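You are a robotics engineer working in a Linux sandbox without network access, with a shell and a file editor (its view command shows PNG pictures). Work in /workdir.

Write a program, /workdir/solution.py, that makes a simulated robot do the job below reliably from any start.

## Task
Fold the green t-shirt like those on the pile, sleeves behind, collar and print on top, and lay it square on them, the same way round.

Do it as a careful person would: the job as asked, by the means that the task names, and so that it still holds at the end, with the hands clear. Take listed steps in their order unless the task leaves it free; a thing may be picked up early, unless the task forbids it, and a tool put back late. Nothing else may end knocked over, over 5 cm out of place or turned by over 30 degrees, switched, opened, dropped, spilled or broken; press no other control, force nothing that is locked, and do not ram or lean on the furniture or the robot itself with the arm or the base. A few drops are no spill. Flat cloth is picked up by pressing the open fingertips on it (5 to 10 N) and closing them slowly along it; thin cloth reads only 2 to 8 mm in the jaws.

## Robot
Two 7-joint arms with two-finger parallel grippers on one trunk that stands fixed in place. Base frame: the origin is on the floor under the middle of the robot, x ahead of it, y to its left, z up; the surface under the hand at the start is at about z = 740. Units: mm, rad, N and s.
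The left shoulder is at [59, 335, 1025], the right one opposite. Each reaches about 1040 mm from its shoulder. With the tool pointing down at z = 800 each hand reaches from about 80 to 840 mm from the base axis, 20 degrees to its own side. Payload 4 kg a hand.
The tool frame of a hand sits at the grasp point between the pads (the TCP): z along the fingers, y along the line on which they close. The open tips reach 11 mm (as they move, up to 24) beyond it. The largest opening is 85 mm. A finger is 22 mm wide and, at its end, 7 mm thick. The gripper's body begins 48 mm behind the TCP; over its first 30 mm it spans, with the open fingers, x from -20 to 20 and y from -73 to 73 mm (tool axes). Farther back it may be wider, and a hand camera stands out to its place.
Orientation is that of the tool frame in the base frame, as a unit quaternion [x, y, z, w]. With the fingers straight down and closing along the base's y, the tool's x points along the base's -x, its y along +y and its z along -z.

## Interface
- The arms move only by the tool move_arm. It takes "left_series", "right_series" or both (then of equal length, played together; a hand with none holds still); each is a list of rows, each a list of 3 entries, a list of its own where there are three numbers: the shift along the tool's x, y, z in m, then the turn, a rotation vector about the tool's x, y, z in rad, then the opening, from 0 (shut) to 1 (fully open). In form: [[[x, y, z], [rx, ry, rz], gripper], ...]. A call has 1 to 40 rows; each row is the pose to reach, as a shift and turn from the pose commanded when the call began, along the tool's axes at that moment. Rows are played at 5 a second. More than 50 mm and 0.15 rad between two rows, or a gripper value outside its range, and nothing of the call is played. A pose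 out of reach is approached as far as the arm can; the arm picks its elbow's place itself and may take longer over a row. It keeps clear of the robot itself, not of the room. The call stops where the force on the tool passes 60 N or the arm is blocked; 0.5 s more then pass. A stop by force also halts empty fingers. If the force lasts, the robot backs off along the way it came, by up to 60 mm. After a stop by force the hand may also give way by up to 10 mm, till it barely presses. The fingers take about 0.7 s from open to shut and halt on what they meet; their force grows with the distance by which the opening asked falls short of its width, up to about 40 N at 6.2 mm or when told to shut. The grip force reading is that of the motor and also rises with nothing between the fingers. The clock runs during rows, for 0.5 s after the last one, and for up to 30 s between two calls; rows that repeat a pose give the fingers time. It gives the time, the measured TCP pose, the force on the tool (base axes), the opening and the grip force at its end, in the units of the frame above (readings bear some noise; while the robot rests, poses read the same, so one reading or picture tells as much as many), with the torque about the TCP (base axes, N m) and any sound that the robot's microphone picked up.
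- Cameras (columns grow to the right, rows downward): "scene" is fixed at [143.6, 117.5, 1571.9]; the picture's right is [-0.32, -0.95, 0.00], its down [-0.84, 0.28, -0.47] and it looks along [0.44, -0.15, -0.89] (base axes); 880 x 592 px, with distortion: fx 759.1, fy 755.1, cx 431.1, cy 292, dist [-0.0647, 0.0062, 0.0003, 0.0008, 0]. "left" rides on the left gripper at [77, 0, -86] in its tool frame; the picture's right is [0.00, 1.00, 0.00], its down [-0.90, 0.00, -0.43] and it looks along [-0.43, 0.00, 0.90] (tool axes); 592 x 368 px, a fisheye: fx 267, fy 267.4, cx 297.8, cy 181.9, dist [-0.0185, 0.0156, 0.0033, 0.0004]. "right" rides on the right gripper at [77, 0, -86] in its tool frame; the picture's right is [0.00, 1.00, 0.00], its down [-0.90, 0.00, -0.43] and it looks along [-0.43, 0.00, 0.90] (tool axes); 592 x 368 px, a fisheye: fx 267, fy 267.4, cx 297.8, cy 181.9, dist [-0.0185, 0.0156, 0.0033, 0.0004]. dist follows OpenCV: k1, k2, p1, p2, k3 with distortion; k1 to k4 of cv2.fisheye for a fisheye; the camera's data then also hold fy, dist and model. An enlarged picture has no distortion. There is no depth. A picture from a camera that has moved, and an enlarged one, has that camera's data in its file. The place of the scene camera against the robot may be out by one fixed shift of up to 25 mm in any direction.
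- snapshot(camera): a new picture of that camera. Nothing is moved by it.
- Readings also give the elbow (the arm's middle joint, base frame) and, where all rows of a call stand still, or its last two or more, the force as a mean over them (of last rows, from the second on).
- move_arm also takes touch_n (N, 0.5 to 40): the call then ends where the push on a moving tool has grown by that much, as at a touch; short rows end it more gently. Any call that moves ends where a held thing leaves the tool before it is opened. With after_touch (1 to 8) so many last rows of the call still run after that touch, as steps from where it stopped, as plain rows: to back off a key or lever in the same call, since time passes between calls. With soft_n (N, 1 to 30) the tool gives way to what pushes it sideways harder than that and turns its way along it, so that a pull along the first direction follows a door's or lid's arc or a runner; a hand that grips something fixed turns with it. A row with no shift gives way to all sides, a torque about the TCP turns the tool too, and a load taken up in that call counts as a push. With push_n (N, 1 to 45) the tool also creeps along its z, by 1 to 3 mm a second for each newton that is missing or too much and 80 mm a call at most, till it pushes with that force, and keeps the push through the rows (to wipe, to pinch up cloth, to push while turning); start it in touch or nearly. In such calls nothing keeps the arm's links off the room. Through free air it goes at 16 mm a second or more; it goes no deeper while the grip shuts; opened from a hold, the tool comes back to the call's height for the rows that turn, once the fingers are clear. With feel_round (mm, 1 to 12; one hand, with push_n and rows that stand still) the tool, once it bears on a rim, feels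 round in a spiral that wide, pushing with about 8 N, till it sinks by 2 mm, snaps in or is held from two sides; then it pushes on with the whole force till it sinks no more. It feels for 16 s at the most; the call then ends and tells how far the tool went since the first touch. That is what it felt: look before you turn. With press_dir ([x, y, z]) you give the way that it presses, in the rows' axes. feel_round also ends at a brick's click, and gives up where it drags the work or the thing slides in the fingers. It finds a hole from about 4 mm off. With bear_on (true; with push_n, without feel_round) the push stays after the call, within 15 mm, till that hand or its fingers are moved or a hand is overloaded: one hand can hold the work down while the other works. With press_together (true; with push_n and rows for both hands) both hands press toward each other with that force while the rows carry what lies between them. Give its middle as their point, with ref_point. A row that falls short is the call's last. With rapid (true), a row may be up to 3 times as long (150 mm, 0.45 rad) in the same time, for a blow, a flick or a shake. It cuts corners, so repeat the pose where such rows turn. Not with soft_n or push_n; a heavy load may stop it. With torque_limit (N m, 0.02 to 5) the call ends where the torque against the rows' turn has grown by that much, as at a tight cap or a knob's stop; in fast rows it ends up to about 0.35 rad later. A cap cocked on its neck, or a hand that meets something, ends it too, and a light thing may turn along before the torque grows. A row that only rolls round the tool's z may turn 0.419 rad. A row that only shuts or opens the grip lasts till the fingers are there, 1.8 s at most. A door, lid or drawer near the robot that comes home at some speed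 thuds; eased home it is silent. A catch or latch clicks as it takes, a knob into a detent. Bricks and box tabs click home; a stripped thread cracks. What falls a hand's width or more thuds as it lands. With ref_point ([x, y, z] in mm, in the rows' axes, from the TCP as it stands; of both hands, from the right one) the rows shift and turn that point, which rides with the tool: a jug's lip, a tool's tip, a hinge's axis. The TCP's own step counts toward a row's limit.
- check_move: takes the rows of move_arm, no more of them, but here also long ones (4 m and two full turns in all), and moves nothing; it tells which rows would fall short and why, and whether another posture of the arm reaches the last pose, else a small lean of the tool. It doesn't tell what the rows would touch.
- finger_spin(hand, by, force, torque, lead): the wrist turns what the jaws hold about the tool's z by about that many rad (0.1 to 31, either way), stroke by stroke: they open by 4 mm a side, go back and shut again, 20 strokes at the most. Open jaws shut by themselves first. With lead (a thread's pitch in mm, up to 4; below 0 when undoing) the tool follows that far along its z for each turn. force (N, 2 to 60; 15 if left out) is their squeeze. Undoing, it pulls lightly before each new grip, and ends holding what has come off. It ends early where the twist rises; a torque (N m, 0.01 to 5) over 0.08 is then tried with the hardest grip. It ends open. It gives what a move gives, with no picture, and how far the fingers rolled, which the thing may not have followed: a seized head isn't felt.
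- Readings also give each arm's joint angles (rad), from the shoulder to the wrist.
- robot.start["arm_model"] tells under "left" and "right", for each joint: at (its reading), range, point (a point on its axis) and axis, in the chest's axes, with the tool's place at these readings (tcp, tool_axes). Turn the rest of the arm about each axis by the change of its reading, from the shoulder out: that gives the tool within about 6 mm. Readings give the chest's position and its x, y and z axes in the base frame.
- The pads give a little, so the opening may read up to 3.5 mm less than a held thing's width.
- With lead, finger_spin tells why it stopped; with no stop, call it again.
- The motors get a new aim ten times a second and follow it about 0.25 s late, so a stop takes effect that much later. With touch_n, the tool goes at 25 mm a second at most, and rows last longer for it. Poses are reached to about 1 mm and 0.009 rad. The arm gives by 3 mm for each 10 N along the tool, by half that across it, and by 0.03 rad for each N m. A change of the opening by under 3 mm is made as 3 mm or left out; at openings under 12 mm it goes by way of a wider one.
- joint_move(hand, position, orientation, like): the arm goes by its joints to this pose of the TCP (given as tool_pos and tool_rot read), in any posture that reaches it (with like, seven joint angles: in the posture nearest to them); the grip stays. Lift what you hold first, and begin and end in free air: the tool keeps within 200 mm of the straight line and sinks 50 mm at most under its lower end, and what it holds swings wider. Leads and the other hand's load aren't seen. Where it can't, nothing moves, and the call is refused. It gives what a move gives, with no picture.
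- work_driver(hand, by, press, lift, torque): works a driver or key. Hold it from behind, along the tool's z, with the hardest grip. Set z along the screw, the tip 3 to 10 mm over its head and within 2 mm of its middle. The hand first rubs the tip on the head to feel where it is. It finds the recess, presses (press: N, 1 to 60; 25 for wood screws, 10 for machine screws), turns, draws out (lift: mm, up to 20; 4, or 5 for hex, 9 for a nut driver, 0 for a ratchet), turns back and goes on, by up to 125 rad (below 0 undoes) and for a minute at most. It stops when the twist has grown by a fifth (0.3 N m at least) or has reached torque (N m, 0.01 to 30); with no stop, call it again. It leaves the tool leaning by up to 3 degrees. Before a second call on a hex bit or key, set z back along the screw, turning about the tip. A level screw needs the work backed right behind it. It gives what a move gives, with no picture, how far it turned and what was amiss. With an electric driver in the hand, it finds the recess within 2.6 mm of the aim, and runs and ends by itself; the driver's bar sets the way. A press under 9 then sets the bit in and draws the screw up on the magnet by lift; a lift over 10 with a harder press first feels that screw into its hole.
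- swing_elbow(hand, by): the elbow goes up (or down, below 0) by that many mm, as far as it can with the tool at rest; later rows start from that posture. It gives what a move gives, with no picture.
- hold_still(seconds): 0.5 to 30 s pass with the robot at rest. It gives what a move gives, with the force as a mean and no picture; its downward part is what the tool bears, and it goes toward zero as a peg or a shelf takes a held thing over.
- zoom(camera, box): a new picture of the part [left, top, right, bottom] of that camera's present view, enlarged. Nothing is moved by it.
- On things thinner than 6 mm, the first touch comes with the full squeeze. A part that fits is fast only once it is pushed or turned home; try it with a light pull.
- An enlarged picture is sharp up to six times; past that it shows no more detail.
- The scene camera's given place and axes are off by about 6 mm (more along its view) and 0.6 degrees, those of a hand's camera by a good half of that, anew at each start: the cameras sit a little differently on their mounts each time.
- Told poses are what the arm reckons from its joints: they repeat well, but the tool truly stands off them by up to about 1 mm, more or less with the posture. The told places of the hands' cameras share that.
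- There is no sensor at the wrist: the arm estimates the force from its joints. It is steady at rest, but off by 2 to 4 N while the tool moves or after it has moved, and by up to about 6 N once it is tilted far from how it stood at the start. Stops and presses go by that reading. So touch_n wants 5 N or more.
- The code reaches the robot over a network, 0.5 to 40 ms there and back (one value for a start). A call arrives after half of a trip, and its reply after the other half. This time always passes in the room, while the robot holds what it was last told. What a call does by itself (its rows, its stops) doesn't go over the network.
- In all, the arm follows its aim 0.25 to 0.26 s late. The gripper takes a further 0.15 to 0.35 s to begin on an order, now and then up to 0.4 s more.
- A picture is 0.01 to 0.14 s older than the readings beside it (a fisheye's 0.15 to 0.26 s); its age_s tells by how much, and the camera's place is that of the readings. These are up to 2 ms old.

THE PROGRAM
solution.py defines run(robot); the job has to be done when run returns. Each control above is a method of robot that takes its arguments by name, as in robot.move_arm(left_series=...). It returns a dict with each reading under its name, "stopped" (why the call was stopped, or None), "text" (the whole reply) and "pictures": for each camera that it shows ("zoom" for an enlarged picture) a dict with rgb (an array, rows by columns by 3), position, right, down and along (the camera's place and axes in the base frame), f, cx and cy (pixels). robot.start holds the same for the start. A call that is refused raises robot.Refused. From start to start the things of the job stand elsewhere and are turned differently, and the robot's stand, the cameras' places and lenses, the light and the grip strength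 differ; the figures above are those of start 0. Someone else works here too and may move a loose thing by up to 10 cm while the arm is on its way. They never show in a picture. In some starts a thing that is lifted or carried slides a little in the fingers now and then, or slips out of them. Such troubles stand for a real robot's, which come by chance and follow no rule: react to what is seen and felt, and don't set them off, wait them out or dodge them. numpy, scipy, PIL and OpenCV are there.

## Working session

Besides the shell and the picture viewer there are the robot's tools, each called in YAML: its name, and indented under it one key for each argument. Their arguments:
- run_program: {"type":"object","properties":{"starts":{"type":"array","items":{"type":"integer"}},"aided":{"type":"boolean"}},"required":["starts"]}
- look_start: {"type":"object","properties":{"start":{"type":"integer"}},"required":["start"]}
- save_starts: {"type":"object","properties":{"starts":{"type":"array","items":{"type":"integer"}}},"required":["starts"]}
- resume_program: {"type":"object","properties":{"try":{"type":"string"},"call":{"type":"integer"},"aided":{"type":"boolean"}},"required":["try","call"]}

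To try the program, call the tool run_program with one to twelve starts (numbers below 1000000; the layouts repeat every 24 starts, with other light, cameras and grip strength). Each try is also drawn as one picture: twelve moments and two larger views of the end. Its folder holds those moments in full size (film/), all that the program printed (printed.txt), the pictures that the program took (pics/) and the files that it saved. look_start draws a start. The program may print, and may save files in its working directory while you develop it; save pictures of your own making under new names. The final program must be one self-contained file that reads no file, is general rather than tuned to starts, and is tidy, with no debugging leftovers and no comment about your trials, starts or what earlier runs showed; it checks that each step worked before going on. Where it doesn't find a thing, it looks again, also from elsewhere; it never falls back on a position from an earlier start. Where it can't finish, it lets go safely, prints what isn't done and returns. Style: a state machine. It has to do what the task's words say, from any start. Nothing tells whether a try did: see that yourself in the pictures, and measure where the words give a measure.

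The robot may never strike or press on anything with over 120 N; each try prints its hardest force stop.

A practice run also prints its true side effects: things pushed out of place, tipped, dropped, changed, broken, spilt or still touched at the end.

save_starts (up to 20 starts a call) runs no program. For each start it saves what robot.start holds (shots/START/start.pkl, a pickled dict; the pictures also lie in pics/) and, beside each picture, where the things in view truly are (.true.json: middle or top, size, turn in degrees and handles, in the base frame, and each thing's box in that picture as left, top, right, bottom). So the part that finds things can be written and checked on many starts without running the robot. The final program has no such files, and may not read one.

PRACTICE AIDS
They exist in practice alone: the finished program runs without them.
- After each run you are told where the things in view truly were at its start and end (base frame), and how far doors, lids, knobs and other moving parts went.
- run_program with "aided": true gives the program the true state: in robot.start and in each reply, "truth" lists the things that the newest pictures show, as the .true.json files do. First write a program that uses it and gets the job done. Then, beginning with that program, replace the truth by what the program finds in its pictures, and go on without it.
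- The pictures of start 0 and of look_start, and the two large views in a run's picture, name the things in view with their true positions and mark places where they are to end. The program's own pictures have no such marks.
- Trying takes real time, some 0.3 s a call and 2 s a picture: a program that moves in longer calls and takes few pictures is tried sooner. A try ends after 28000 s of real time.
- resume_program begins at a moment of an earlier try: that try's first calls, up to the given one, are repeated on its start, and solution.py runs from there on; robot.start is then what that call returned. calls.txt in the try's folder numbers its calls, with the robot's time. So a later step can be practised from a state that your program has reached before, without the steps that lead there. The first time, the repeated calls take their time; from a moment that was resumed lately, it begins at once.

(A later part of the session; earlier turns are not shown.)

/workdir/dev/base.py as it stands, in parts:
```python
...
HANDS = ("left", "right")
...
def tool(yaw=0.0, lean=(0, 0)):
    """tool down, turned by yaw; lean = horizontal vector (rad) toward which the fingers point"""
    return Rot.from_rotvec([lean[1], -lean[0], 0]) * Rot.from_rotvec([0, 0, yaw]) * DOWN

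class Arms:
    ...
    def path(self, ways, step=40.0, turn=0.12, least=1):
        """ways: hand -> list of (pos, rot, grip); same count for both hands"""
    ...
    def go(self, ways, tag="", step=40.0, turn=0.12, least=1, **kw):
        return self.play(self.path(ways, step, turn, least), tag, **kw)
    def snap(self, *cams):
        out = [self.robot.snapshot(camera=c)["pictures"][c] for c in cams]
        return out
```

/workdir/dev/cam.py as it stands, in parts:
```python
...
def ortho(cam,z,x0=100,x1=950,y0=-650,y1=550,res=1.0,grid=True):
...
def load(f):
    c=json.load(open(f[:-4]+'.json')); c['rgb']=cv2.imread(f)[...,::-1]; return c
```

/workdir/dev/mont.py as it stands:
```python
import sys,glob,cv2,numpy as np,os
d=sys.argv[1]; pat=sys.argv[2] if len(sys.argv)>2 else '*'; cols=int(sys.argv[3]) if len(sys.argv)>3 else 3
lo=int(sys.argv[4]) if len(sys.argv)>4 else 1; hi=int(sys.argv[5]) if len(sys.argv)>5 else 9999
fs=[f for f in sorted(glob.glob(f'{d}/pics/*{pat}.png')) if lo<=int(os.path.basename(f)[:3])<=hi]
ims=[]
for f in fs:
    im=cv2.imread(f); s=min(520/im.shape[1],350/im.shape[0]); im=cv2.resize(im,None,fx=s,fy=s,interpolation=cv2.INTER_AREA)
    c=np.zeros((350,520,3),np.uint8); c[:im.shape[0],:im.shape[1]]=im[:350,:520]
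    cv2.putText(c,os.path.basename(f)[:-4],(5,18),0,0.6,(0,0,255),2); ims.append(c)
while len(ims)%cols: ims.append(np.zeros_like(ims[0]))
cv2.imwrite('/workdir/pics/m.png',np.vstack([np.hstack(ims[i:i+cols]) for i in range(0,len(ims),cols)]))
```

```bash
cd /workdir; python3 dev/mont.py runs/005_start15 '' 3 1; head -24 runs/005_start15/printed.txt | cut -c1-130;  cat runs/005_start15/calls.txt | tr '\n' ';'; ls runs/005_start15/pics | tr '\n' ' '
```

```text
281 -399 -1.6 0 every row is in reach
281 -399 -1.6 0.15 right hand would fall short: row 2 (row 2: joint 4 at its end (1 is at the shoulder); short by 23.0 mm and 0.01
281 -399 -1.6 0.3 right hand would fall short: row 2 (row 2: joint 4 at its end (1 is at the shoulder); short by 54.0 mm and 0.052
281 -399 -4.7 0 every row is in reach
281 -399 -4.7 0.15 right hand would fall short: row 2 (row 2: joint 4 at its end (1 is at the shoulder); short by 29.0 mm and 0.01
281 -399 -4.7 0.3 right hand would fall short: row 2 (row 2: joint 4 at its end (1 is at the shoulder); short by 59.0 mm and 0.087
281 -349 -1.6 0 every row is in reach
281 -349 -1.6 0.15 right hand would fall short: row 2 (row 2: joint 4 at its end (1 is at the shoulder); short by 33.0 mm and 0.01
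281 -349 -1.6 0.3 right hand would fall short: row 2 (row 2: joint 4 at its end (1 is at the shoulder); short by 61.0 mm and 0.07 
281 -349 -4.7 0 every row is in reach
281 -349 -4.7 0.15 right hand would fall short: row 2 (row 2: joint 4 at its end (1 is at the shoulder); short by 37.0 mm and 0.01
281 -349 -4.7 0.3 right hand would fall short: row 2 (row 2: joint 4 at its end (1 is at the shoulder); short by 65.0 mm and 0.087
281 -449 -1.6 0 every row is in reach
281 -449 -1.6 0.15 every row is in reach
281 -449 -1.6 0.3 right hand would fall short: row 2 (row 2: joint 4 at its end (1 is at the shoulder); short by 36.0 mm and 0.035
281 -449 -4.7 0 every row is in reach
281 -449 -4.7 0.15 every row is in reach
281 -449 -4.7 0.3 right hand would fall short: row 2 (row 2: joint 4 at its end (1 is at the shoulder); short by 43.0 mm and 0.052
270 -349 -1.6 0 every row is in reach
270 -349 -1.6 0.15 right hand would fall short: row 2 (row 2: joint 4 at its end (1 is at the shoulder); short by 40.0 mm and 0.01
270 -349 -1.6 0.3 right hand would fall short: row 2 (row 2: joint 4 at its end (1 is at the shoulder); short by 68.0 mm and 0.052
270 -349 -4.7 0 every row is in reach
270 -349 -4.7 0.15 right hand would fall short: row 2 (row 2: joint 4 at its end (1 is at the shoulder); short by 44.0 mm and 0.01
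270 -349 -4.7 0.3 right hand would fall short: row 2 (row 2: joint 4 at its end (1 is at the shoulder); short by 72.0 mm and 0.105
1 3.0 s move_arm;2 6.7 s move_arm;3 8.0 s move_arm;4 15.5 s move_arm;5 20.8 s move_arm;6 20.8 s snapshot;7 20.9 s snapshot;8 24.4 s move_arm;9 24.4 s snapshot;10 24.4 s snapshot;11 26.5 s move_arm;12 26.6 s snapshot;13 26.6 s snapshot;14 32.5 s move_arm;15 32.5 s snapshot;16 32.5 s snapshot;17 32.6 s snapshot;18 33.8 s move_arm;19 37.5 s move_arm;20 37.5 s snapshot;21 37.5 s snapshot;22 37.5 s snapshot;23 37.5 s check_move;24 37.6 s check_move;25 37.6 s check_move;26 37.6 s check_move;27 37.6 s check_move;28 37.6 s check_move;29 37.6 s check_move;30 37.6 s check_move;31 37.7 s check_move;32 37.7 s check_move;33 37.7 s check_move;34 37.7 s check_move;35 37.7 s check_move;36 37.7 s check_move;37 37.8 s check_move;38 37.8 s check_move;39 37.8 s check_move;40 37.8 s check_move;41 37.8 s check_move;42 37.8 s check_move;43 37.8 s check_move;44 37.8 s check_move;45 37.9 s check_move;46 37.9 s check_move;47 41.9 s move_arm;48 44.1 s move_arm;49 51.7 s move_arm;50 51.7 s snapshot;51 51.7 s snapshot;52 54.2 s move_arm;53 54.2 s snapshot;54 54.3 s snapshot;55 57.6 s move_arm;56 59.3 s move_arm;57 59.3 s snapshot;58 59.4 s snapshot;59 59.4 s snapshot;60 62.5 s move_arm;61 62.5 s snapshot;62 62.5 s snapshot;63 64.9 s move_arm;64 64.9 s snapshot;65 64.9 s snapshot;66 67.0 s move_arm;67 67.1 s snapshot;68 67.1 s snapshot;69 68.3 s move_arm;70 71.0 s move_arm;71 71.0 s snapshot;72 71.1 s snapshot;028_right.json 028_right.png 059_scene.json 059_scene.png 060_right.json 060_right.png 062_scene.json 062_scene.png 063_right.json 063_right.png 067_scene.json 067_scene.png 068_right.json 068_right.png 069_left.json 069_left.png 071_scene.json 071_scene.png 072_right.json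 072_right.png 074_scene.json 074_scene.png 075_right.json 075_right.png 077_scene.json 077_scene.png 078_right.json 078_right.png 081_scene.json 081_scene.png 082_right.json 082_right.png 
```

View /workdir/pics/m.png

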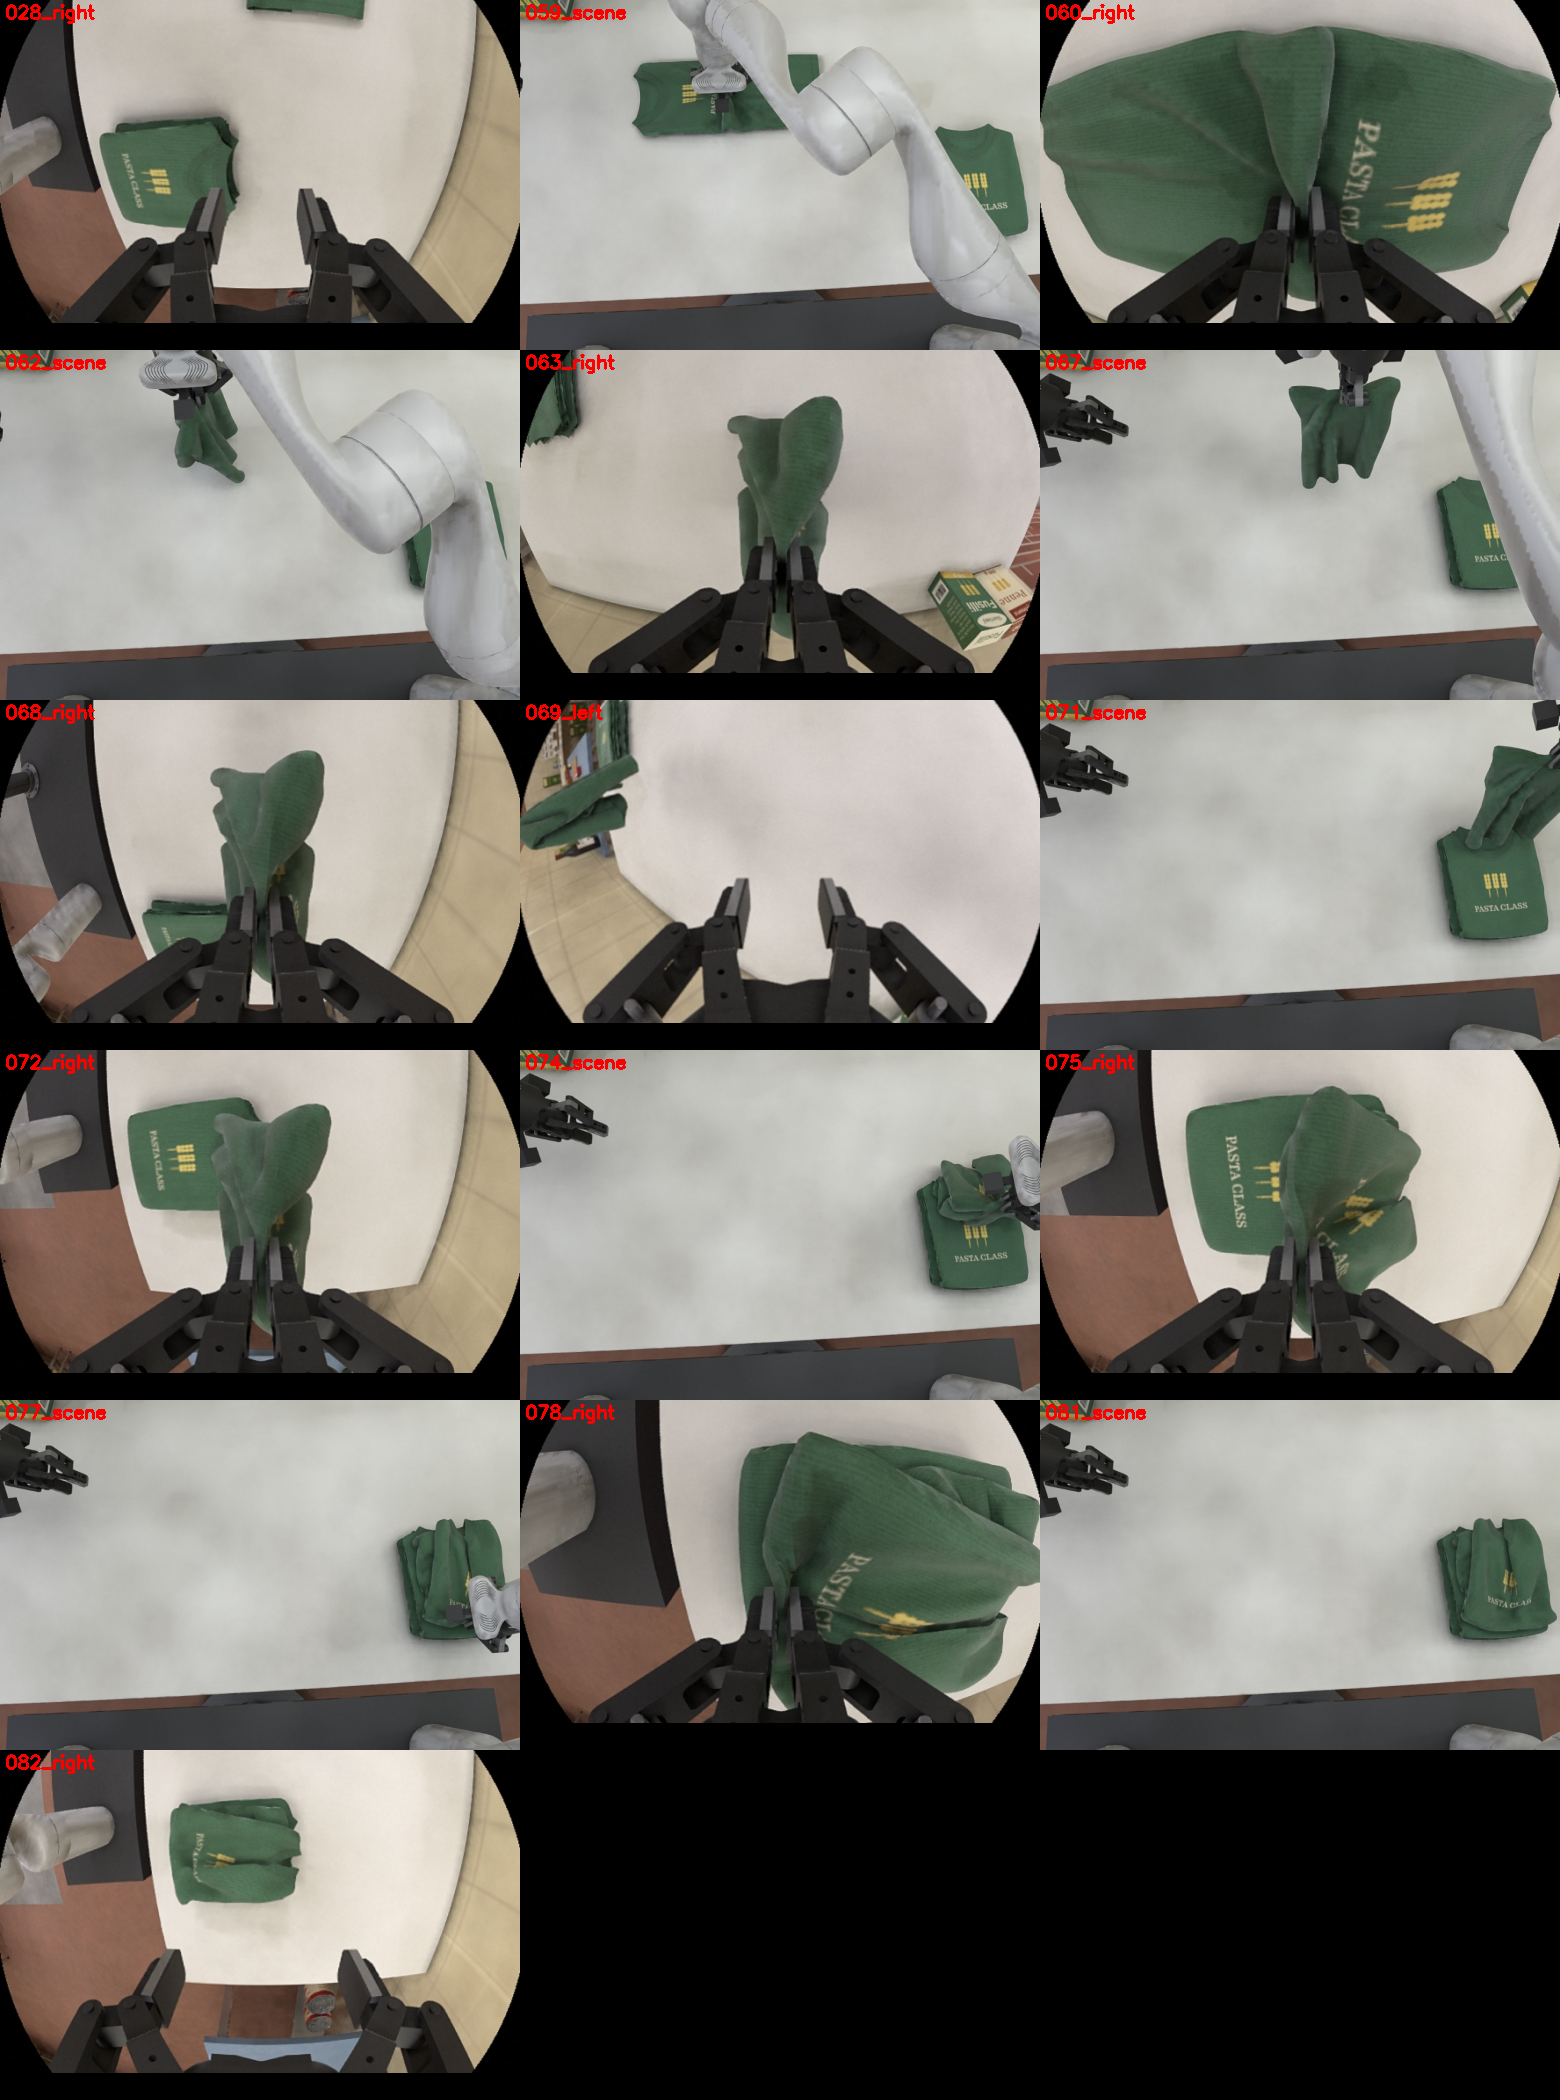

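```bash
cd /workdir; cat >> dev/base.py <<'E'

SG = {"left": 1, "right": -1}
def axes(ang):
    return np.array([np.cos(ang), np.sin(ang), 0.0]), np.array([-np.sin(ang), np.cos(ang), 0.0])
def both(A, ls, tag, **kw):
    A.go({h: [l[h] for l in ls] for h in HANDS}, tag, **kw)
    x = [l for l in A.r["text"].split("\n") if not l.startswith(("left_", "right_", "chest", "time")) and "joints allow" not in l]
    if x: print("   ", x)
def cross(mid, ang, z, half, tilt=0.52, lean=0.0, g=0.0):
    u, v = axes(ang)
    return {h: (np.r_[mid[:2], z] + SG[h] * half * v,
                Rot.from_rotvec(-lean * v) * Rot.from_rotvec(-SG[h] * tilt * u) * tool(ang + SG[h] * np.pi / 2), g) for h in HANDS}
def pinch(A, g, n=7):
    A.go({h: [(None, None, g)] for h in HANDS}, "press", least=5, push_n=n)
    A.go({h: [(None, None, g / 2), (None, None, 0.0), (None, None, 0.0)] for h in HANDS}, "close", push_n=n)
E
cat > dev/e4.py <<'E'
def run(robot):
    A = Arms(robot)
    t = [x for x in robot.start["truth"] if x["name"] == "green t-shirt"][0]
    pile = max([x for x in robot.start["truth"] if x["name"].startswith("folded")], key=lambda x: x["centre"][2])
    neck = np.array(t["neck"]); c = np.array(t["centre"])
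    yaw = np.arctan2(*(neck - c)[1::-1]); u, v = axes(yaw)
    off = {"left": 0, "right": -np.pi}
    def line(mid, ang, z, lean=0.0, g=0.0, half=199):
        d, n = axes(ang)
        return {h: (np.r_[mid[:2], z] + SG[h] * half * d, tool(ang + off[h], -n[:2] * lean), g) for h in HANDS}
    A.go({"right": [(None, tool(-1.6), 0.5), (None, tool(yaw - np.pi), 0.5)]}, "turn", turn=0.4)
    m0 = neck - 220 * u + 95 * v
    both(A, [line(m0, yaw, 860, 0, 0.5, 198), line(m0, yaw, 768, 0, 0.5, 198)], "above")
    pinch(A, 0.5)
    psi = np.radians(55); U, V = axes(psi); C = np.array([500, 50, 0.0])
    E = C + 95 * V
    mm = m0 - 70 * v; m1 = E - 10 * V
    ls = [line(m0 - 30 * v, yaw, 880), line(mm, yaw, 980)]
    for s in np.linspace(0, 1, 7)[1:]:
        ls.append(line(mm + (m1 - mm) * s, yaw + (psi - yaw) * s, 980 + 140 * s))
    ls += [line(E - 18 * V, psi, 764 + 337), line(E - 193 * V, psi, 764 + 162)]
    both(A, ls, "lift", step=25)
    both(A, [line(E - 135 * V, psi, 902, 0.1), line(E - 80 * V, psi, 864, 0.25), line(E - 30 * V, psi, 814, 0.45), line(E, psi, 777, 0.6)], "back", step=20)
    both(A, [line(E, psi, 777, 0.6, 0.25)], "open")
    both(A, [line(E + 30 * V, psi, 820, 0.6, 0.25), line(E + 30 * V, psi, 900, 0, 0.6)], "up")
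    both(A, [cross(C, psi, 960, 200, 0, 0, 0.6)], "look")
    A.snap("scene", "left", "right")
    M = C + 4 * U
    both(A, [cross(M, psi, 860, 70, g=0.6), cross(M, psi, 778, 70, g=0.6)], "above")
    pinch(A, 0.6)
    A.snap("scene", "left", "right")
    both(A, [cross(M, psi, 880, 71), cross(M, psi, 1060, 71, lean=0.2)], "lift", step=25)
    A.snap("scene", "left", "right")
    p = np.array(pile["centre"]); X = np.array([1.0, 0, 0])
    F = p + 115 * X
    both(A, [cross((M + F) / 2, psi / 2, 1060, 71, lean=0.35), cross(F, 0, 1060, 71, lean=0.5)], "carry", step=25)
    A.snap("scene", "left", "right")
    both(A, [cross(F, 0, 1028, 71, lean=0.5), cross(F - 106 * X, 0, 935, 71, lean=0.3)], "lay", step=20)
    A.snap("scene", "left", "right")
    both(A, [cross(F - 176 * X, 0, 875, 71, lean=0.2), cross(F - 208 * X, 0, 840, 71, lean=0.2)], "lay", step=20)
    A.snap("scene", "left", "right")
    both(A, [cross(F - 208 * X, 0, 840, 71, lean=0.2, g=0.35)], "open")
    both(A, [cross(F - 215 * X, 0, 900, 105, lean=0.2, g=0.35)], "up")
    A.go({"left": [(np.array([450, 100, 1000.]), tool(0), 1)], "right": [(p * [1, 1, 0] + [0, -60, 1080], tool(-np.pi / 2), 1)]}, "clear")
    A.snap("scene", "right")
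E
cat dev/base.py dev/e4.py > solution.py
```

```text
(no output)
```

run_program:
  starts: [15]
  aided: true

```text
start 15: the program ran to its end; ended at 63 s after 39 calls; force stops 0; side effects: none; picture: runs/006_start15/film.png
truly, at the start (base frame, mm): green t-shirt middle [470.0, 64.0, 742.0], its own corners (two of the hem, then the upper outer ends) [[230.0, 217.0, 742.0], [248.0, -116.0, 742.0], [599.0, -182.0, 743.0], [571.0, 322.0, 743.0]], the middle of its top edge [673.0, 75.0, 742.0], 100% lying open; folded green t-shirt middle [371.0, -399.0, 792.0], turned -90.0 degrees; folded green t-shirt middle [377.0, -405.0, 771.0], turned -89.0 degrees; folded green t-shirt middle [380.0, -400.0, 750.0], turned -91.0 degrees
truly, at the end (base frame, mm): green t-shirt middle [367.0, -396.0, 816.0], its own corners (two of the hem, then the upper outer ends) [[470.0, -332.0, 809.0], [460.0, -428.0, 816.0], [443.0, -393.0, 812.0], [410.0, -418.0, 824.0]], the middle of its top edge [475.0, -395.0, 804.0], 30% lying open; folded green t-shirt middle [371.0, -399.0, 792.0], turned -90.0 degrees; folded green t-shirt middle [377.0, -405.0, 771.0], turned -89.0 degrees; folded green t-shirt middle [380.0, -400.0, 750.0], turned -91.0 degrees
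.8] F=[-1.4, 1.0, 6.3] w=43.2 g=1 | r p=[249.3 147.6 763.7] F=[0.1, -1.9, 7.7] w=42.8 g=1
close      t=14.9 real=73 stop=None l p=[646.5 167.5 766.4] F=[-1.6, -1.2, 7.1] w=4.4 g=7 | r p=[250.4 148.1 765.8] F=[0.9, -0.2, 8.2] w=4.1 g=21
lift       t=22.8 real=122 stop=None l p=[694.7 157.6 923.8] F=[-0.1, -1.3, 0.0] w=4.1 g=6 | r p=[ 466.  -169.1  925.6] F=[-0.6, 0.8, -0.6] w=3.7 g=21
back       t=28.4 real=164 stop=None l p=[535.9 268.1 776.4] F=[0.9, -0.1, -0.1] w=4.1 g=6 | r p=[307.6 -59.1 776.4] F=[1.4, 0.3, 1.1] w=3.7 g=21
open       t=29.6 real=172 stop=None l p=[535.8 267.1 776.5] F=[0.9, 1.0, -0.1] w=21.1 g=0 | r p=[307.8 -58.1 777.3] F=[0.5, -1.3, 1.1] w=21.8 g=0
up         t=32.0 real=180 stop=None l p=[511.5 284.5 900.9] F=[0.7, 0.5, -0.6] w=50.7 g=0 | r p=[284.3 -41.  900. ] F=[1.9, -1.4, -1.4] w=50.7 g=0
look       t=35.4 real=183 stop=None l p=[336.5 165.2 959.9] F=[-1.2, 0.1, 0.9] w=50.7 g=0 | r p=[664.4 -63.5 959.4] F=[0.5, -0.6, 1.2] w=51.3 g=0
above      t=37.7 real=194 stop=None l p=[444.1  92.9 778.1] F=[0.5, -1.1, -0.4] w=50.7 g=0 | r p=[559.3  14.  777.7] F=[-0.2, 0.5, -1.0] w=50.7 g=0
press      t=39.2 real=203 stop=None l p=[449.2  89.4 768.7] F=[-1.2, 0.7, -0.6] w=50.7 g=0 | r p=[553.1  18.  765.2] F=[2.2, -1.5, 2.3] w=51.3 g=0
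close      t=42.6 real=249 stop=None l p=[452.7  87.5 768.6] F=[-0.6, 1.2, 7.4] w=6.5 g=14 | r p=[552.5  20.8 767.8] F=[1.0, 0.1, 8.1] w=5.4 g=13
lift       t=46.3 real=303 stop=None l p=[ 444.8   94.3 1055.8] F=[0.7, -0.5, -0.1] w=6.5 g=13 | r p=[ 560.9   11.6 1053.7] F=[-0.1, 0.9, -0.3] w=5.1 g=20
carry      t=51.6 real=348 stop=None l p=[ 486.2 -327.8 1061.1] F=[0.4, -0.9, -1.7] w=6.5 g=13 | r p=[ 486.7 -469.7 1058.9] F=[0.3, 0.5, -1.8] w=4.8 g=20
lay        t=54.2 real=379 stop=None l p=[ 379.9 -327.4  934.8] F=[-0.1, -1.3, -1.2] w=6.5 g=13 | r p=[ 380.  -469.3  934.5] F=[1.7, -0.2, -1.6] w=4.8 g=21
lay        t=57.2 real=422 stop=None l p=[ 277.9 -328.6  840.3] F=[0.5, -1.8, 1.4] w=6.5 g=13 | r p=[ 278.4 -469.9  840.5] F=[2.1, -1.3, 0.0] w=4.8 g=21
open       t=58.5 real=438 stop=None l p=[ 278.  -328.5  839.1] F=[-0.3, 0.2, -0.3] w=30.3 g=0 | r p=[ 277.6 -469.8  839.7] F=[1.6, -2.3, 0.5] w=29.6 g=0
up         t=59.5 real=446 stop=None l p=[ 270.7 -293.   900.8] F=[-0.7, -0.3, 0.5] w=30.3 g=0 | r p=[ 271.3 -504.7  900.7] F=[0.2, -0.8, 0.0] w=29.6 g=0
clear      t=63.0 real=449 stop=None l p=[ 450.2   99.4 1000.5] F=[-1.7, -0.8, 0.1] w=85.3 g=0 | r p=[ 371.4 -459.6 1079.9] F=[-0.1, -1.1, -0.7] w=85.3 g=0
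```

```bash
cd /workdir; python3 dev/mont.py runs/006_start15 '' 3 1; cat runs/006_start15/calls.txt | tr '\n' ';' | sed 's/ s / /g; s/move_arm/m/g; s/snapshot/s/g'
```

```text
1 3.0 m;2 6.7 m;3 8.2 m;4 14.9 m;5 22.8 m;6 28.4 m;7 29.6 m;8 32.0 m;9 35.4 m;10 35.4 s;11 35.5 s;12 35.5 s;13 37.7 m;14 39.2 m;15 42.6 m;16 42.6 s;17 42.6 s;18 42.6 s;19 46.3 m;20 46.3 s;21 46.4 s;22 46.4 s;23 51.6 m;24 51.7 s;25 51.7 s;26 51.7 s;27 54.2 m;28 54.2 s;29 54.3 s;30 54.3 s;31 57.2 m;32 57.2 s;33 57.2 s;34 57.2 s;35 58.5 m;36 59.5 m;37 63.0 m;38 63.0 s;39 63.0 s;
```

View /workdir/pics/m.png

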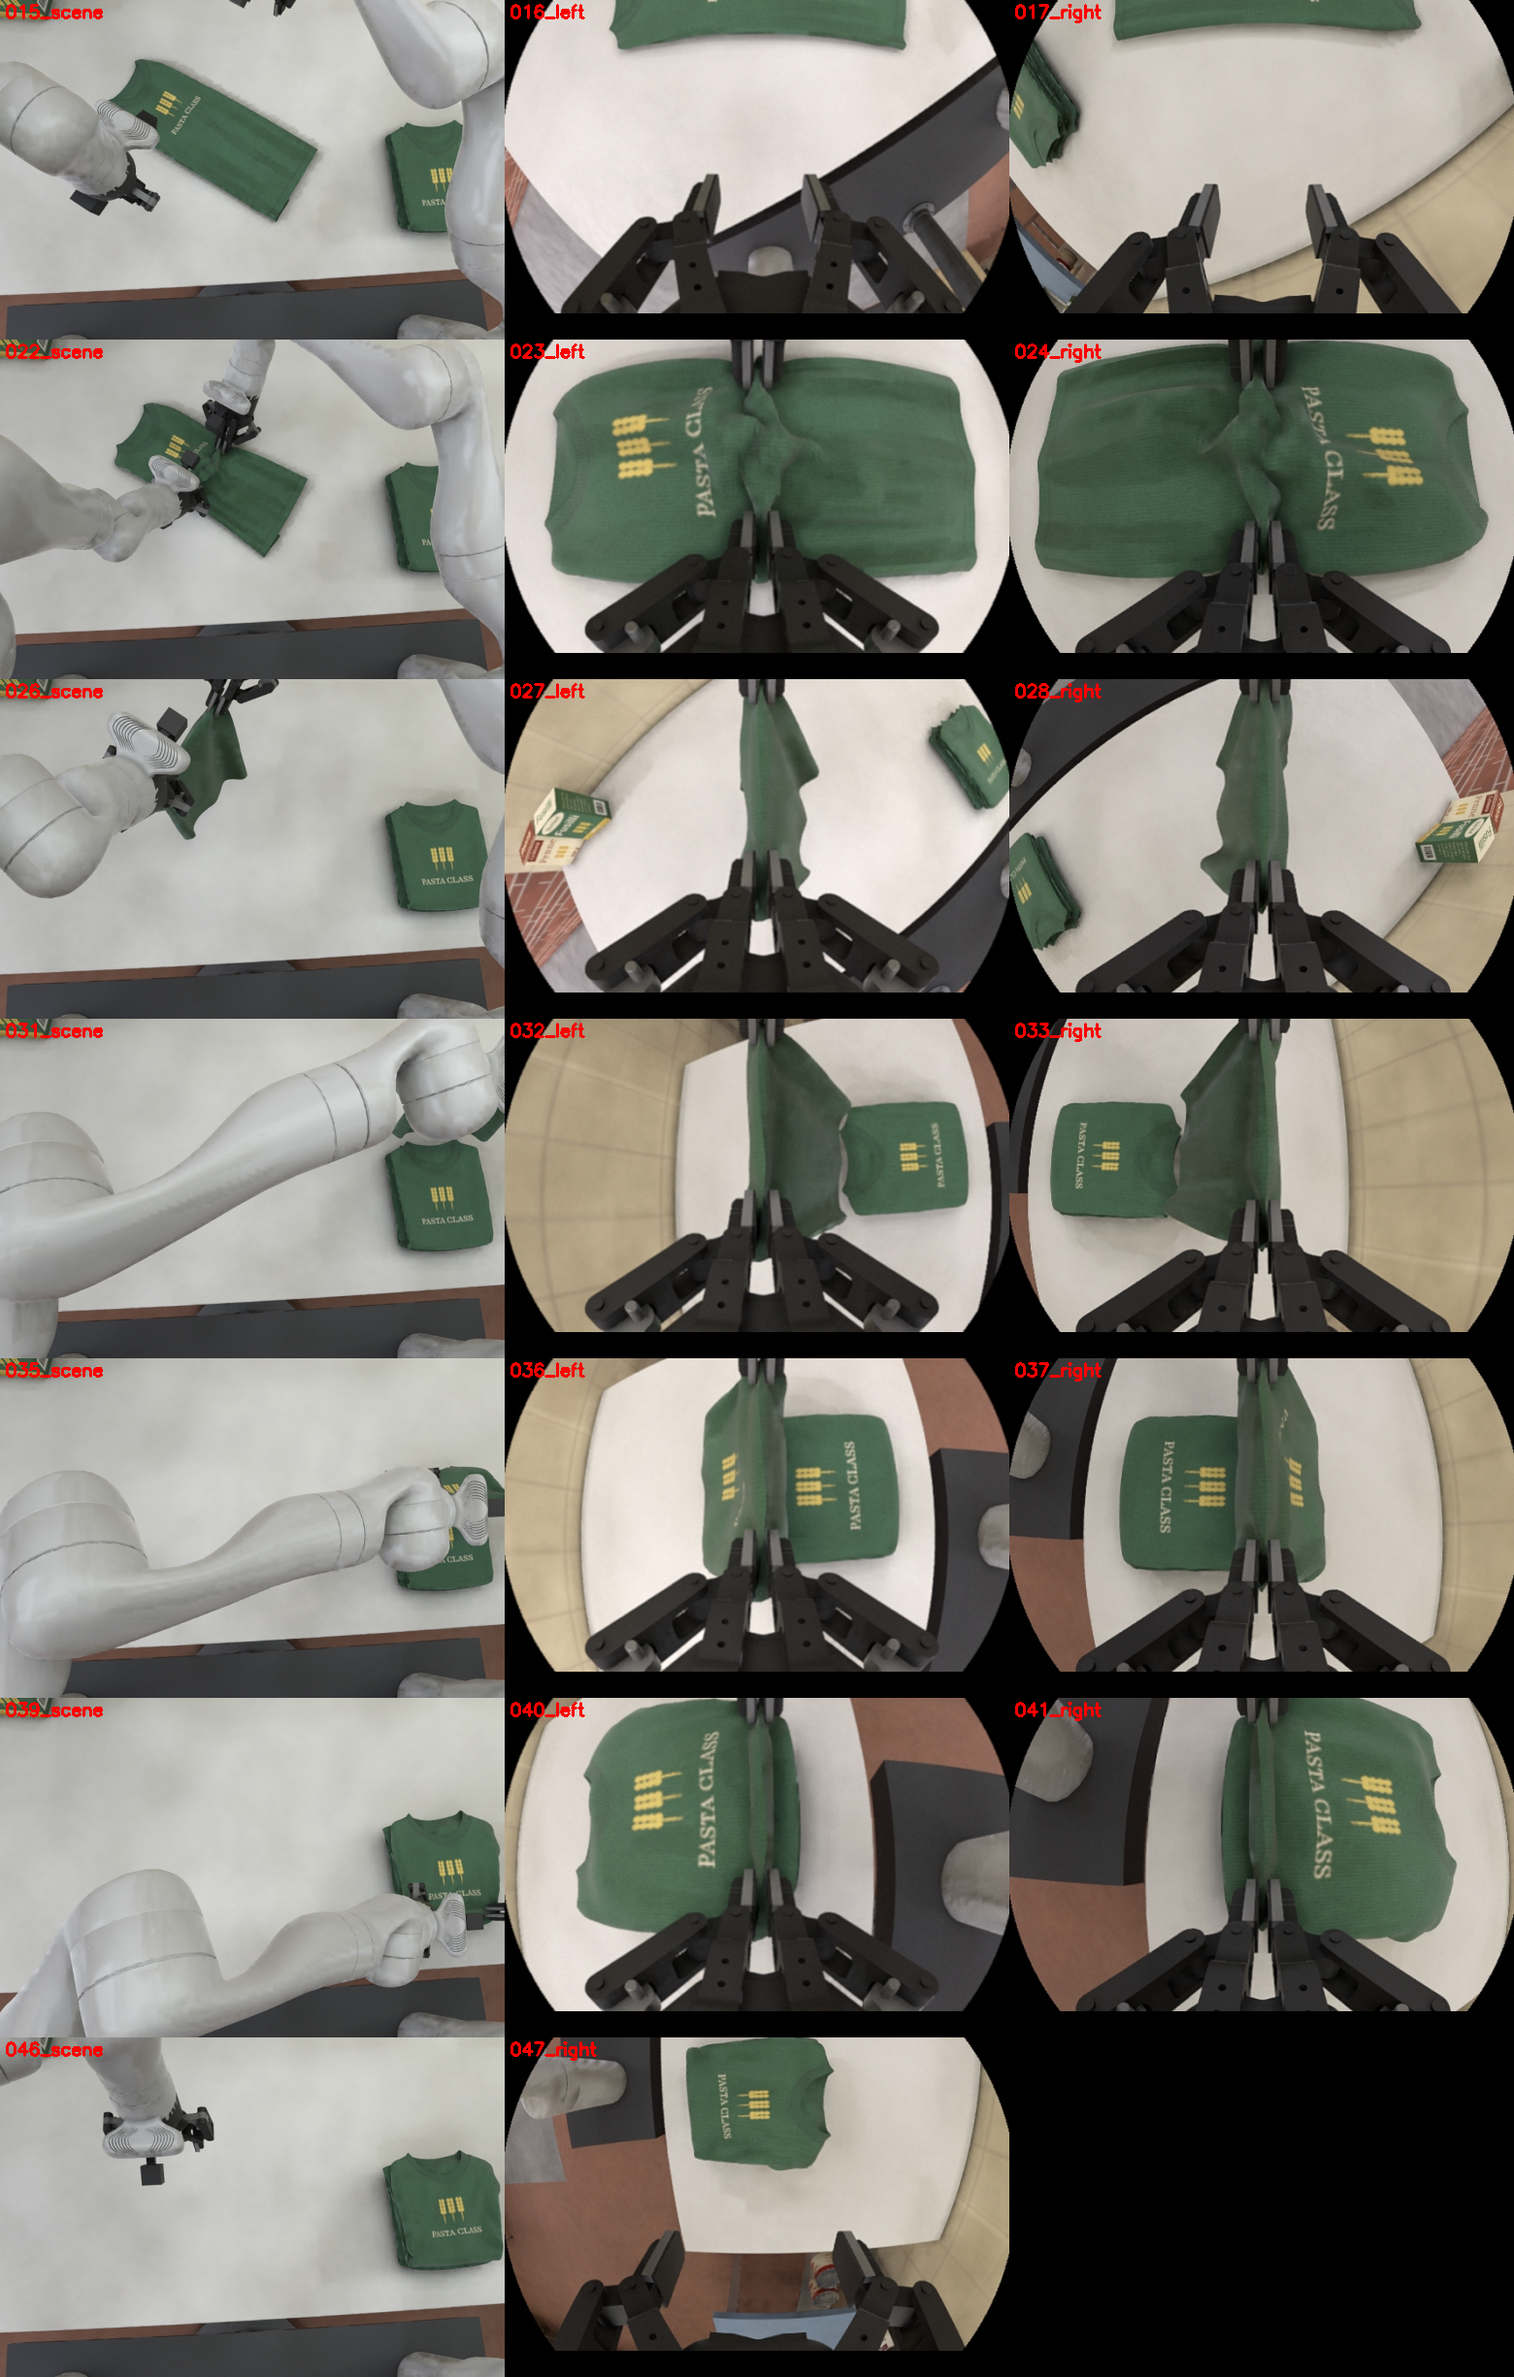

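```bash
cd /workdir; python3 - <<'E'
import sys; sys.path.insert(0,'dev')
from cam import *
d='runs/006_start15/pics/'
kw=dict(x0=220,x1=520,y0=-540,y1=-260,res=0.55)
a=ortho(load(d+'000_scene.png'),800,**kw)
b=ortho(load(d+'046_scene.png'),818,**kw)
c=ortho(load(d+'047_right.png'),818,**kw)
f=cv2.imread('runs/006_start15/film.png')[600:]
top=np.hstack([a,b,c]); f=cv2.resize(f,(top.shape[1],int(400*top.shape[1]/1280)))
cv2.imwrite('pics/o.png',np.vstack([top,f]))
E
```

```text
(no output)
```

View /workdir/pics/o.png

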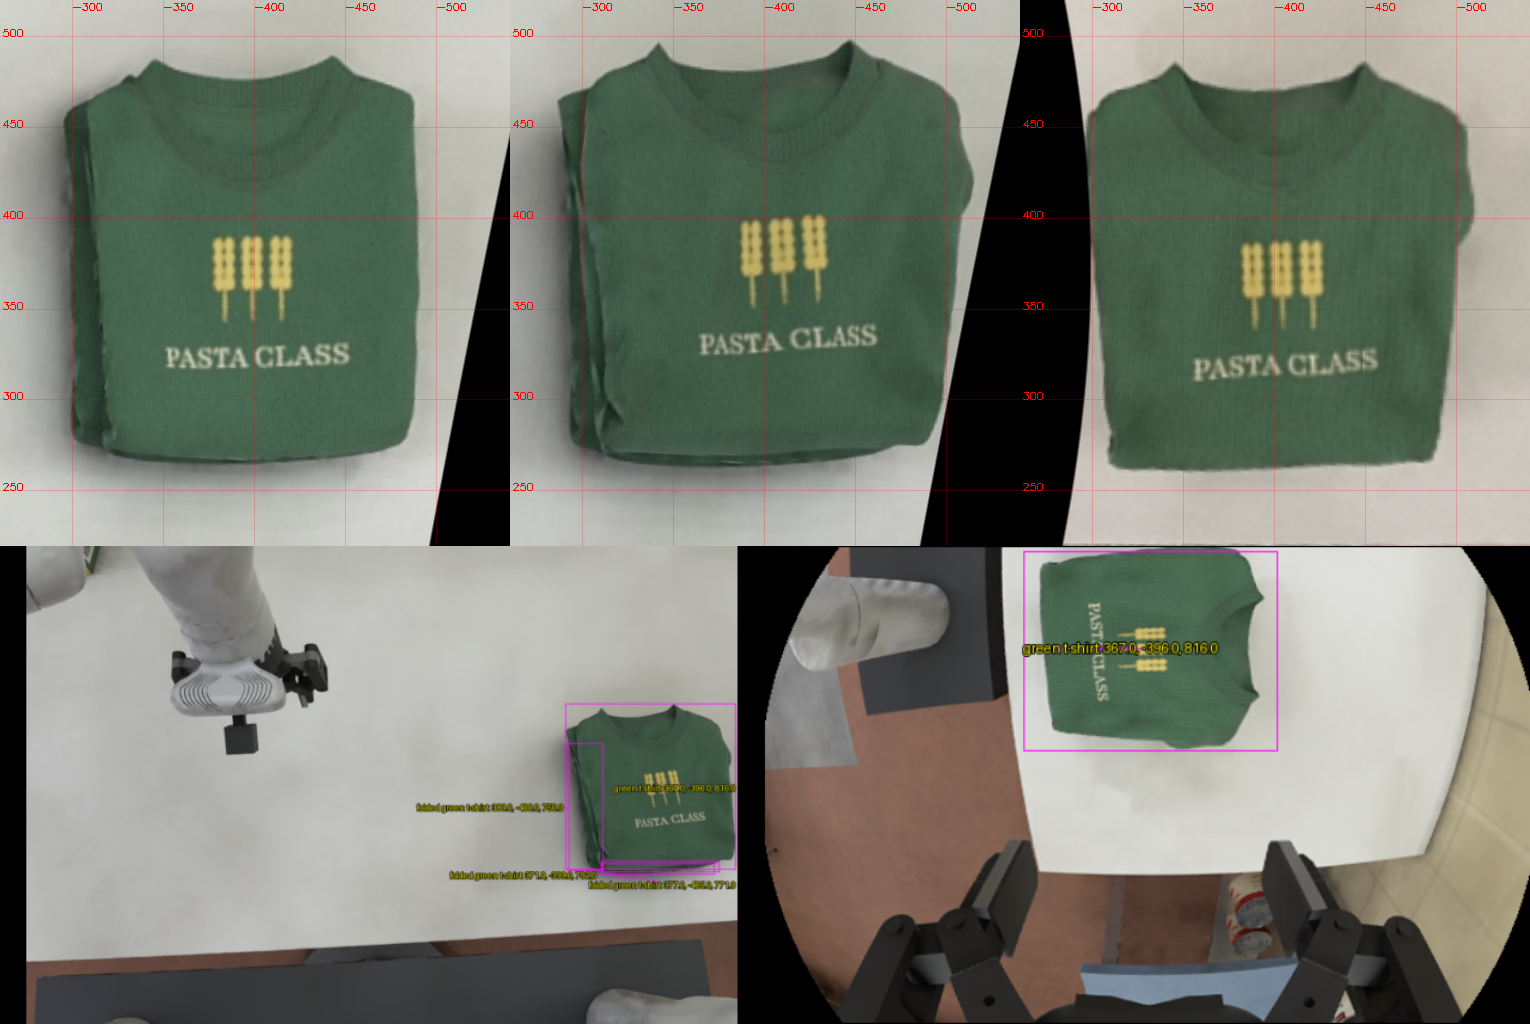

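```bash
cd /workdir; cat >> dev/base.py <<'E'

def look_pose(at, height, yaw):
    R = tool(yaw) * Rot.from_rotvec([0, 0.19, 0])
    return (np.array([at[0], at[1], height]) - R.apply([77, 0, -86]), R, 1.0)
def shirt_truth(A, mid, ang, cam="left"):
    r = A.robot.snapshot(camera=cam)
    u, v = axes(ang)
    for t in r["truth"]:
        if t["name"] == "green t-shirt":
            f = lambda p: [int((np.array(p) - mid) @ a) for a in (u, v, np.array([0, 0, 1.0]))]
            print("TRUTH hem/sleeves", [f(p) for p in t["own_corners"]], "neck", f(t["neck"]), "top", t["top_z"])
def pinch2(A, g, tilt, n=7):
    d = [-np.sin(tilt), 0, np.cos(tilt)]
    A.go({h: [(None, None, g)] for h in HANDS}, "press", least=7, push_n=n, press_dir=d)
    A.go({h: [(None, None, g / 2), (None, None, 0.0), (None, None, 0.0)] for h in HANDS}, "close", push_n=n, press_dir=d)
E
cat > dev/e5.py <<'E'
def run(robot):
    A = Arms(robot)
    psi = np.radians(55); U, V = axes(psi); C = np.array([500, 50, 0.0])
    shirt_truth(A, C, psi, "scene")
    M = C + 4 * U
    cr = lambda m, a, z, lean=0.0, g=0.0, half=HALF, tilt=TILT + EXTRA: cross(m, a, z, half, tilt, lean, g)
    both(A, [cr(M, psi, 860, g=G, tilt=TILT), cr(M, psi, 776, g=G, tilt=TILT)], "above")
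    pinch2(A, G, TILT)
    both(A, [cr(M, psi, 880, tilt=TILT), cr(M, psi, 1060, lean=0.2)], "lift", step=25)
    shirt_truth(A, M, psi)
    p = np.array([371., -399, 0]); X = np.array([1.0, 0, 0])
    F = p + 115 * X
    both(A, [cr((M + F) / 2, psi / 2, 1060, lean=0.35), cr(F, 0, 1060, lean=0.5)], "carry", step=35)
    shirt_truth(A, p, 0)
    both(A, [cr(F, 0, 1028, lean=0.5), cr(F - 106 * X, 0, 935, lean=0.3), cr(F - 176 * X, 0, 875, lean=0.2), cr(F - 208 * X, 0, 840, lean=0.2)], "lay", step=20)
    both(A, [cr(F - 208 * X, 0, 840, lean=0.2, g=0.35)], "open")
    both(A, [cr(F - 215 * X, 0, 900, half=HALF + 60 * np.tan(TILT), lean=0.2, g=0.35)], "up")
    A.go({"left": [(np.array([450, 100, 1000.]), tool(0), 1)], "right": [look_pose(p, 1130, -np.pi / 2)]}, "clear")
    shirt_truth(A, p, 0, "right")
    A.snap("scene")
E
cat > dev/fin.py <<'E'
import sys,glob; sys.path.insert(0,'/workdir/dev')
from cam import *
out=[]
for r in sys.argv[1:]:
    d=glob.glob(f'/workdir/runs/{r}_*')[0]
    f=sorted(glob.glob(d+'/pics/*right.png'))[-1]; s=sorted(glob.glob(d+'/pics/*scene.png'))[-1]
    kw=dict(x0=230,x1=510,y0=-535,y1=-265,res=0.7)
    out.append(np.vstack([ortho(load(f),815,**kw),ortho(load(s),815,**kw)]))
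cv2.imwrite('/workdir/pics/o.png',np.hstack(out))
E
(cat dev/base.py; echo "HALF, TILT, EXTRA, G = 48, 0.7, 0.0, 0.65"; cat dev/e5.py) > solution.py
```

```text
(no output)
```

resume_program:
  try: "006_start15"
  call: 12
  aided: true

```text
start 15: the program ran to its end; ended at 61 s after 14 calls; force stops 0; side effects: none; picture: runs/007_start15/film.png
truly, at the start (base frame, mm): green t-shirt middle [470.0, 64.0, 742.0], its own corners (two of the hem, then the upper outer ends) [[230.0, 217.0, 742.0], [248.0, -116.0, 742.0], [599.0, -182.0, 743.0], [571.0, 322.0, 743.0]], the middle of its top edge [673.0, 75.0, 742.0], 100% lying open; folded green t-shirt middle [371.0, -399.0, 792.0], turned -90.0 degrees; folded green t-shirt middle [377.0, -405.0, 771.0], turned -89.0 degrees; folded green t-shirt middle [380.0, -400.0, 750.0], turned -91.0 degrees
truly, at the end (base frame, mm): green t-shirt middle [363.0, -392.0, 817.0], its own corners (two of the hem, then the upper outer ends) [[473.0, -332.0, 810.0], [454.0, -427.0, 824.0], [412.0, -368.0, 813.0], [397.0, -437.0, 828.0]], the middle of its top edge [471.0, -400.0, 812.0], 26% lying open; folded green t-shirt middle [371.0, -399.0, 792.0], turned -90.0 degrees; folded green t-shirt middle [377.0, -405.0, 771.0], turned -89.0 degrees; folded green t-shirt middle [380.0, -400.0, 750.0], turned -91.0 degrees
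TRUTH hem/sleeves [[-213, 46, 742], [-208, -2, 742], [130, 82, 741], [131, -41, 747]] neck [218, 3, 742] top 763.0
above      t=38.1 real=5 stop=None l p=[463.1  80.6 776.3] F=[0.2, -0.3, -0.3] w=54.1 g=0 | r p=[541.3  26.4 775.2] F=[1.3, -1.8, -2.8] w=54.1 g=0
press      t=40.1 real=17 stop=None l p=[462.8  79.9 765.1] F=[0.2, -0.1, 7.4] w=54.4 g=1 | r p=[541.8  26.5 765.1] F=[0.7, -0.6, 6.9] w=54.7 g=1
close      t=43.4 real=43 stop=None l p=[463.6  79.6 767.4] F=[-0.8, 1.1, 7.2] w=6.8 g=14 | r p=[542.4  26.7 768.2] F=[2.3, -1.4, 8.0] w=8.2 g=15
lift       t=46.5 real=68 stop=None l p=[ 464.1   81.7 1055.8] F=[0.6, -2.1, -1.7] w=6.5 g=13 | r p=[ 539.6   25.1 1054. ] F=[1.4, -0.5, -0.9] w=7.1 g=14
TRUTH hem/sleeves [[5, 59, 829], [-9, -12, 835], [-6, 34, 894], [24, -40, 923]] neck [37, 5, 843] top 1056.0
carry      t=50.6 real=99 stop=None l p=[ 487.  -350.9 1061.1] F=[-1.1, -1.5, -2.5] w=6.5 g=12 | r p=[ 489.3 -445.6 1060.1] F=[2.0, -0.7, 0.5] w=7.1 g=14
TRUTH hem/sleeves [[135, 56, 835], [121, -15, 842], [118, 30, 901], [155, -39, 931]] neck [160, 5, 852] top 1062.0
lay        t=55.6 real=141 stop=None l p=[ 279.1 -351.3  839.7] F=[-0.3, -0.6, 1.0] w=6.5 g=13 | r p=[ 276.5 -447.3  840.4] F=[2.1, -1.8, -0.4] w=7.1 g=14
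open       t=56.8 real=151 stop=None l p=[ 277.7 -351.   839.4] F=[-1.1, -0.2, 0.1] w=30.3 g=0 | r p=[ 278.  -447.5  840.6] F=[2.2, -1.6, 0.0] w=29.9 g=0
up         t=57.9 real=159 stop=None l p=[ 270.  -300.4  900.2] F=[-0.1, -0.1, -0.7] w=30.3 g=0 | r p=[ 271.2 -497.7  900.1] F=[3.2, -2.9, 0.6] w=29.9 g=0
clear      t=61.2 real=164 stop=None l p=[ 450.4   99.9 1001.2] F=[0.3, -0.6, 0.0] w=85.3 g=0 | r p=[ 371.  -457.5 1030.9] F=[0.7, -0.4, 0.3] w=85.3 g=0
TRUTH hem/sleeves [[102, 67, 810], [83, -28, 824], [41, 31, 813], [26, -38, 828]] neck [100, -1, 812] top 841.0
```

```bash
cd /workdir; python3 dev/fin.py 006 007;  python3 - <<'E'
import sys; sys.path.insert(0,'dev')
from cam import *
a=ortho(load('runs/006_start15/pics/015_scene.png'),748,x0=250,x1=760,y0=-220,y1=330,res=0.65)
o=cv2.imread('pics/o.png'); a=cv2.resize(a,(int(a.shape[1]*o.shape[0]/a.shape[0]),o.shape[0]))
cv2.imwrite('pics/o.png',np.hstack([o,a]))
E
```

```text
(no output)
```

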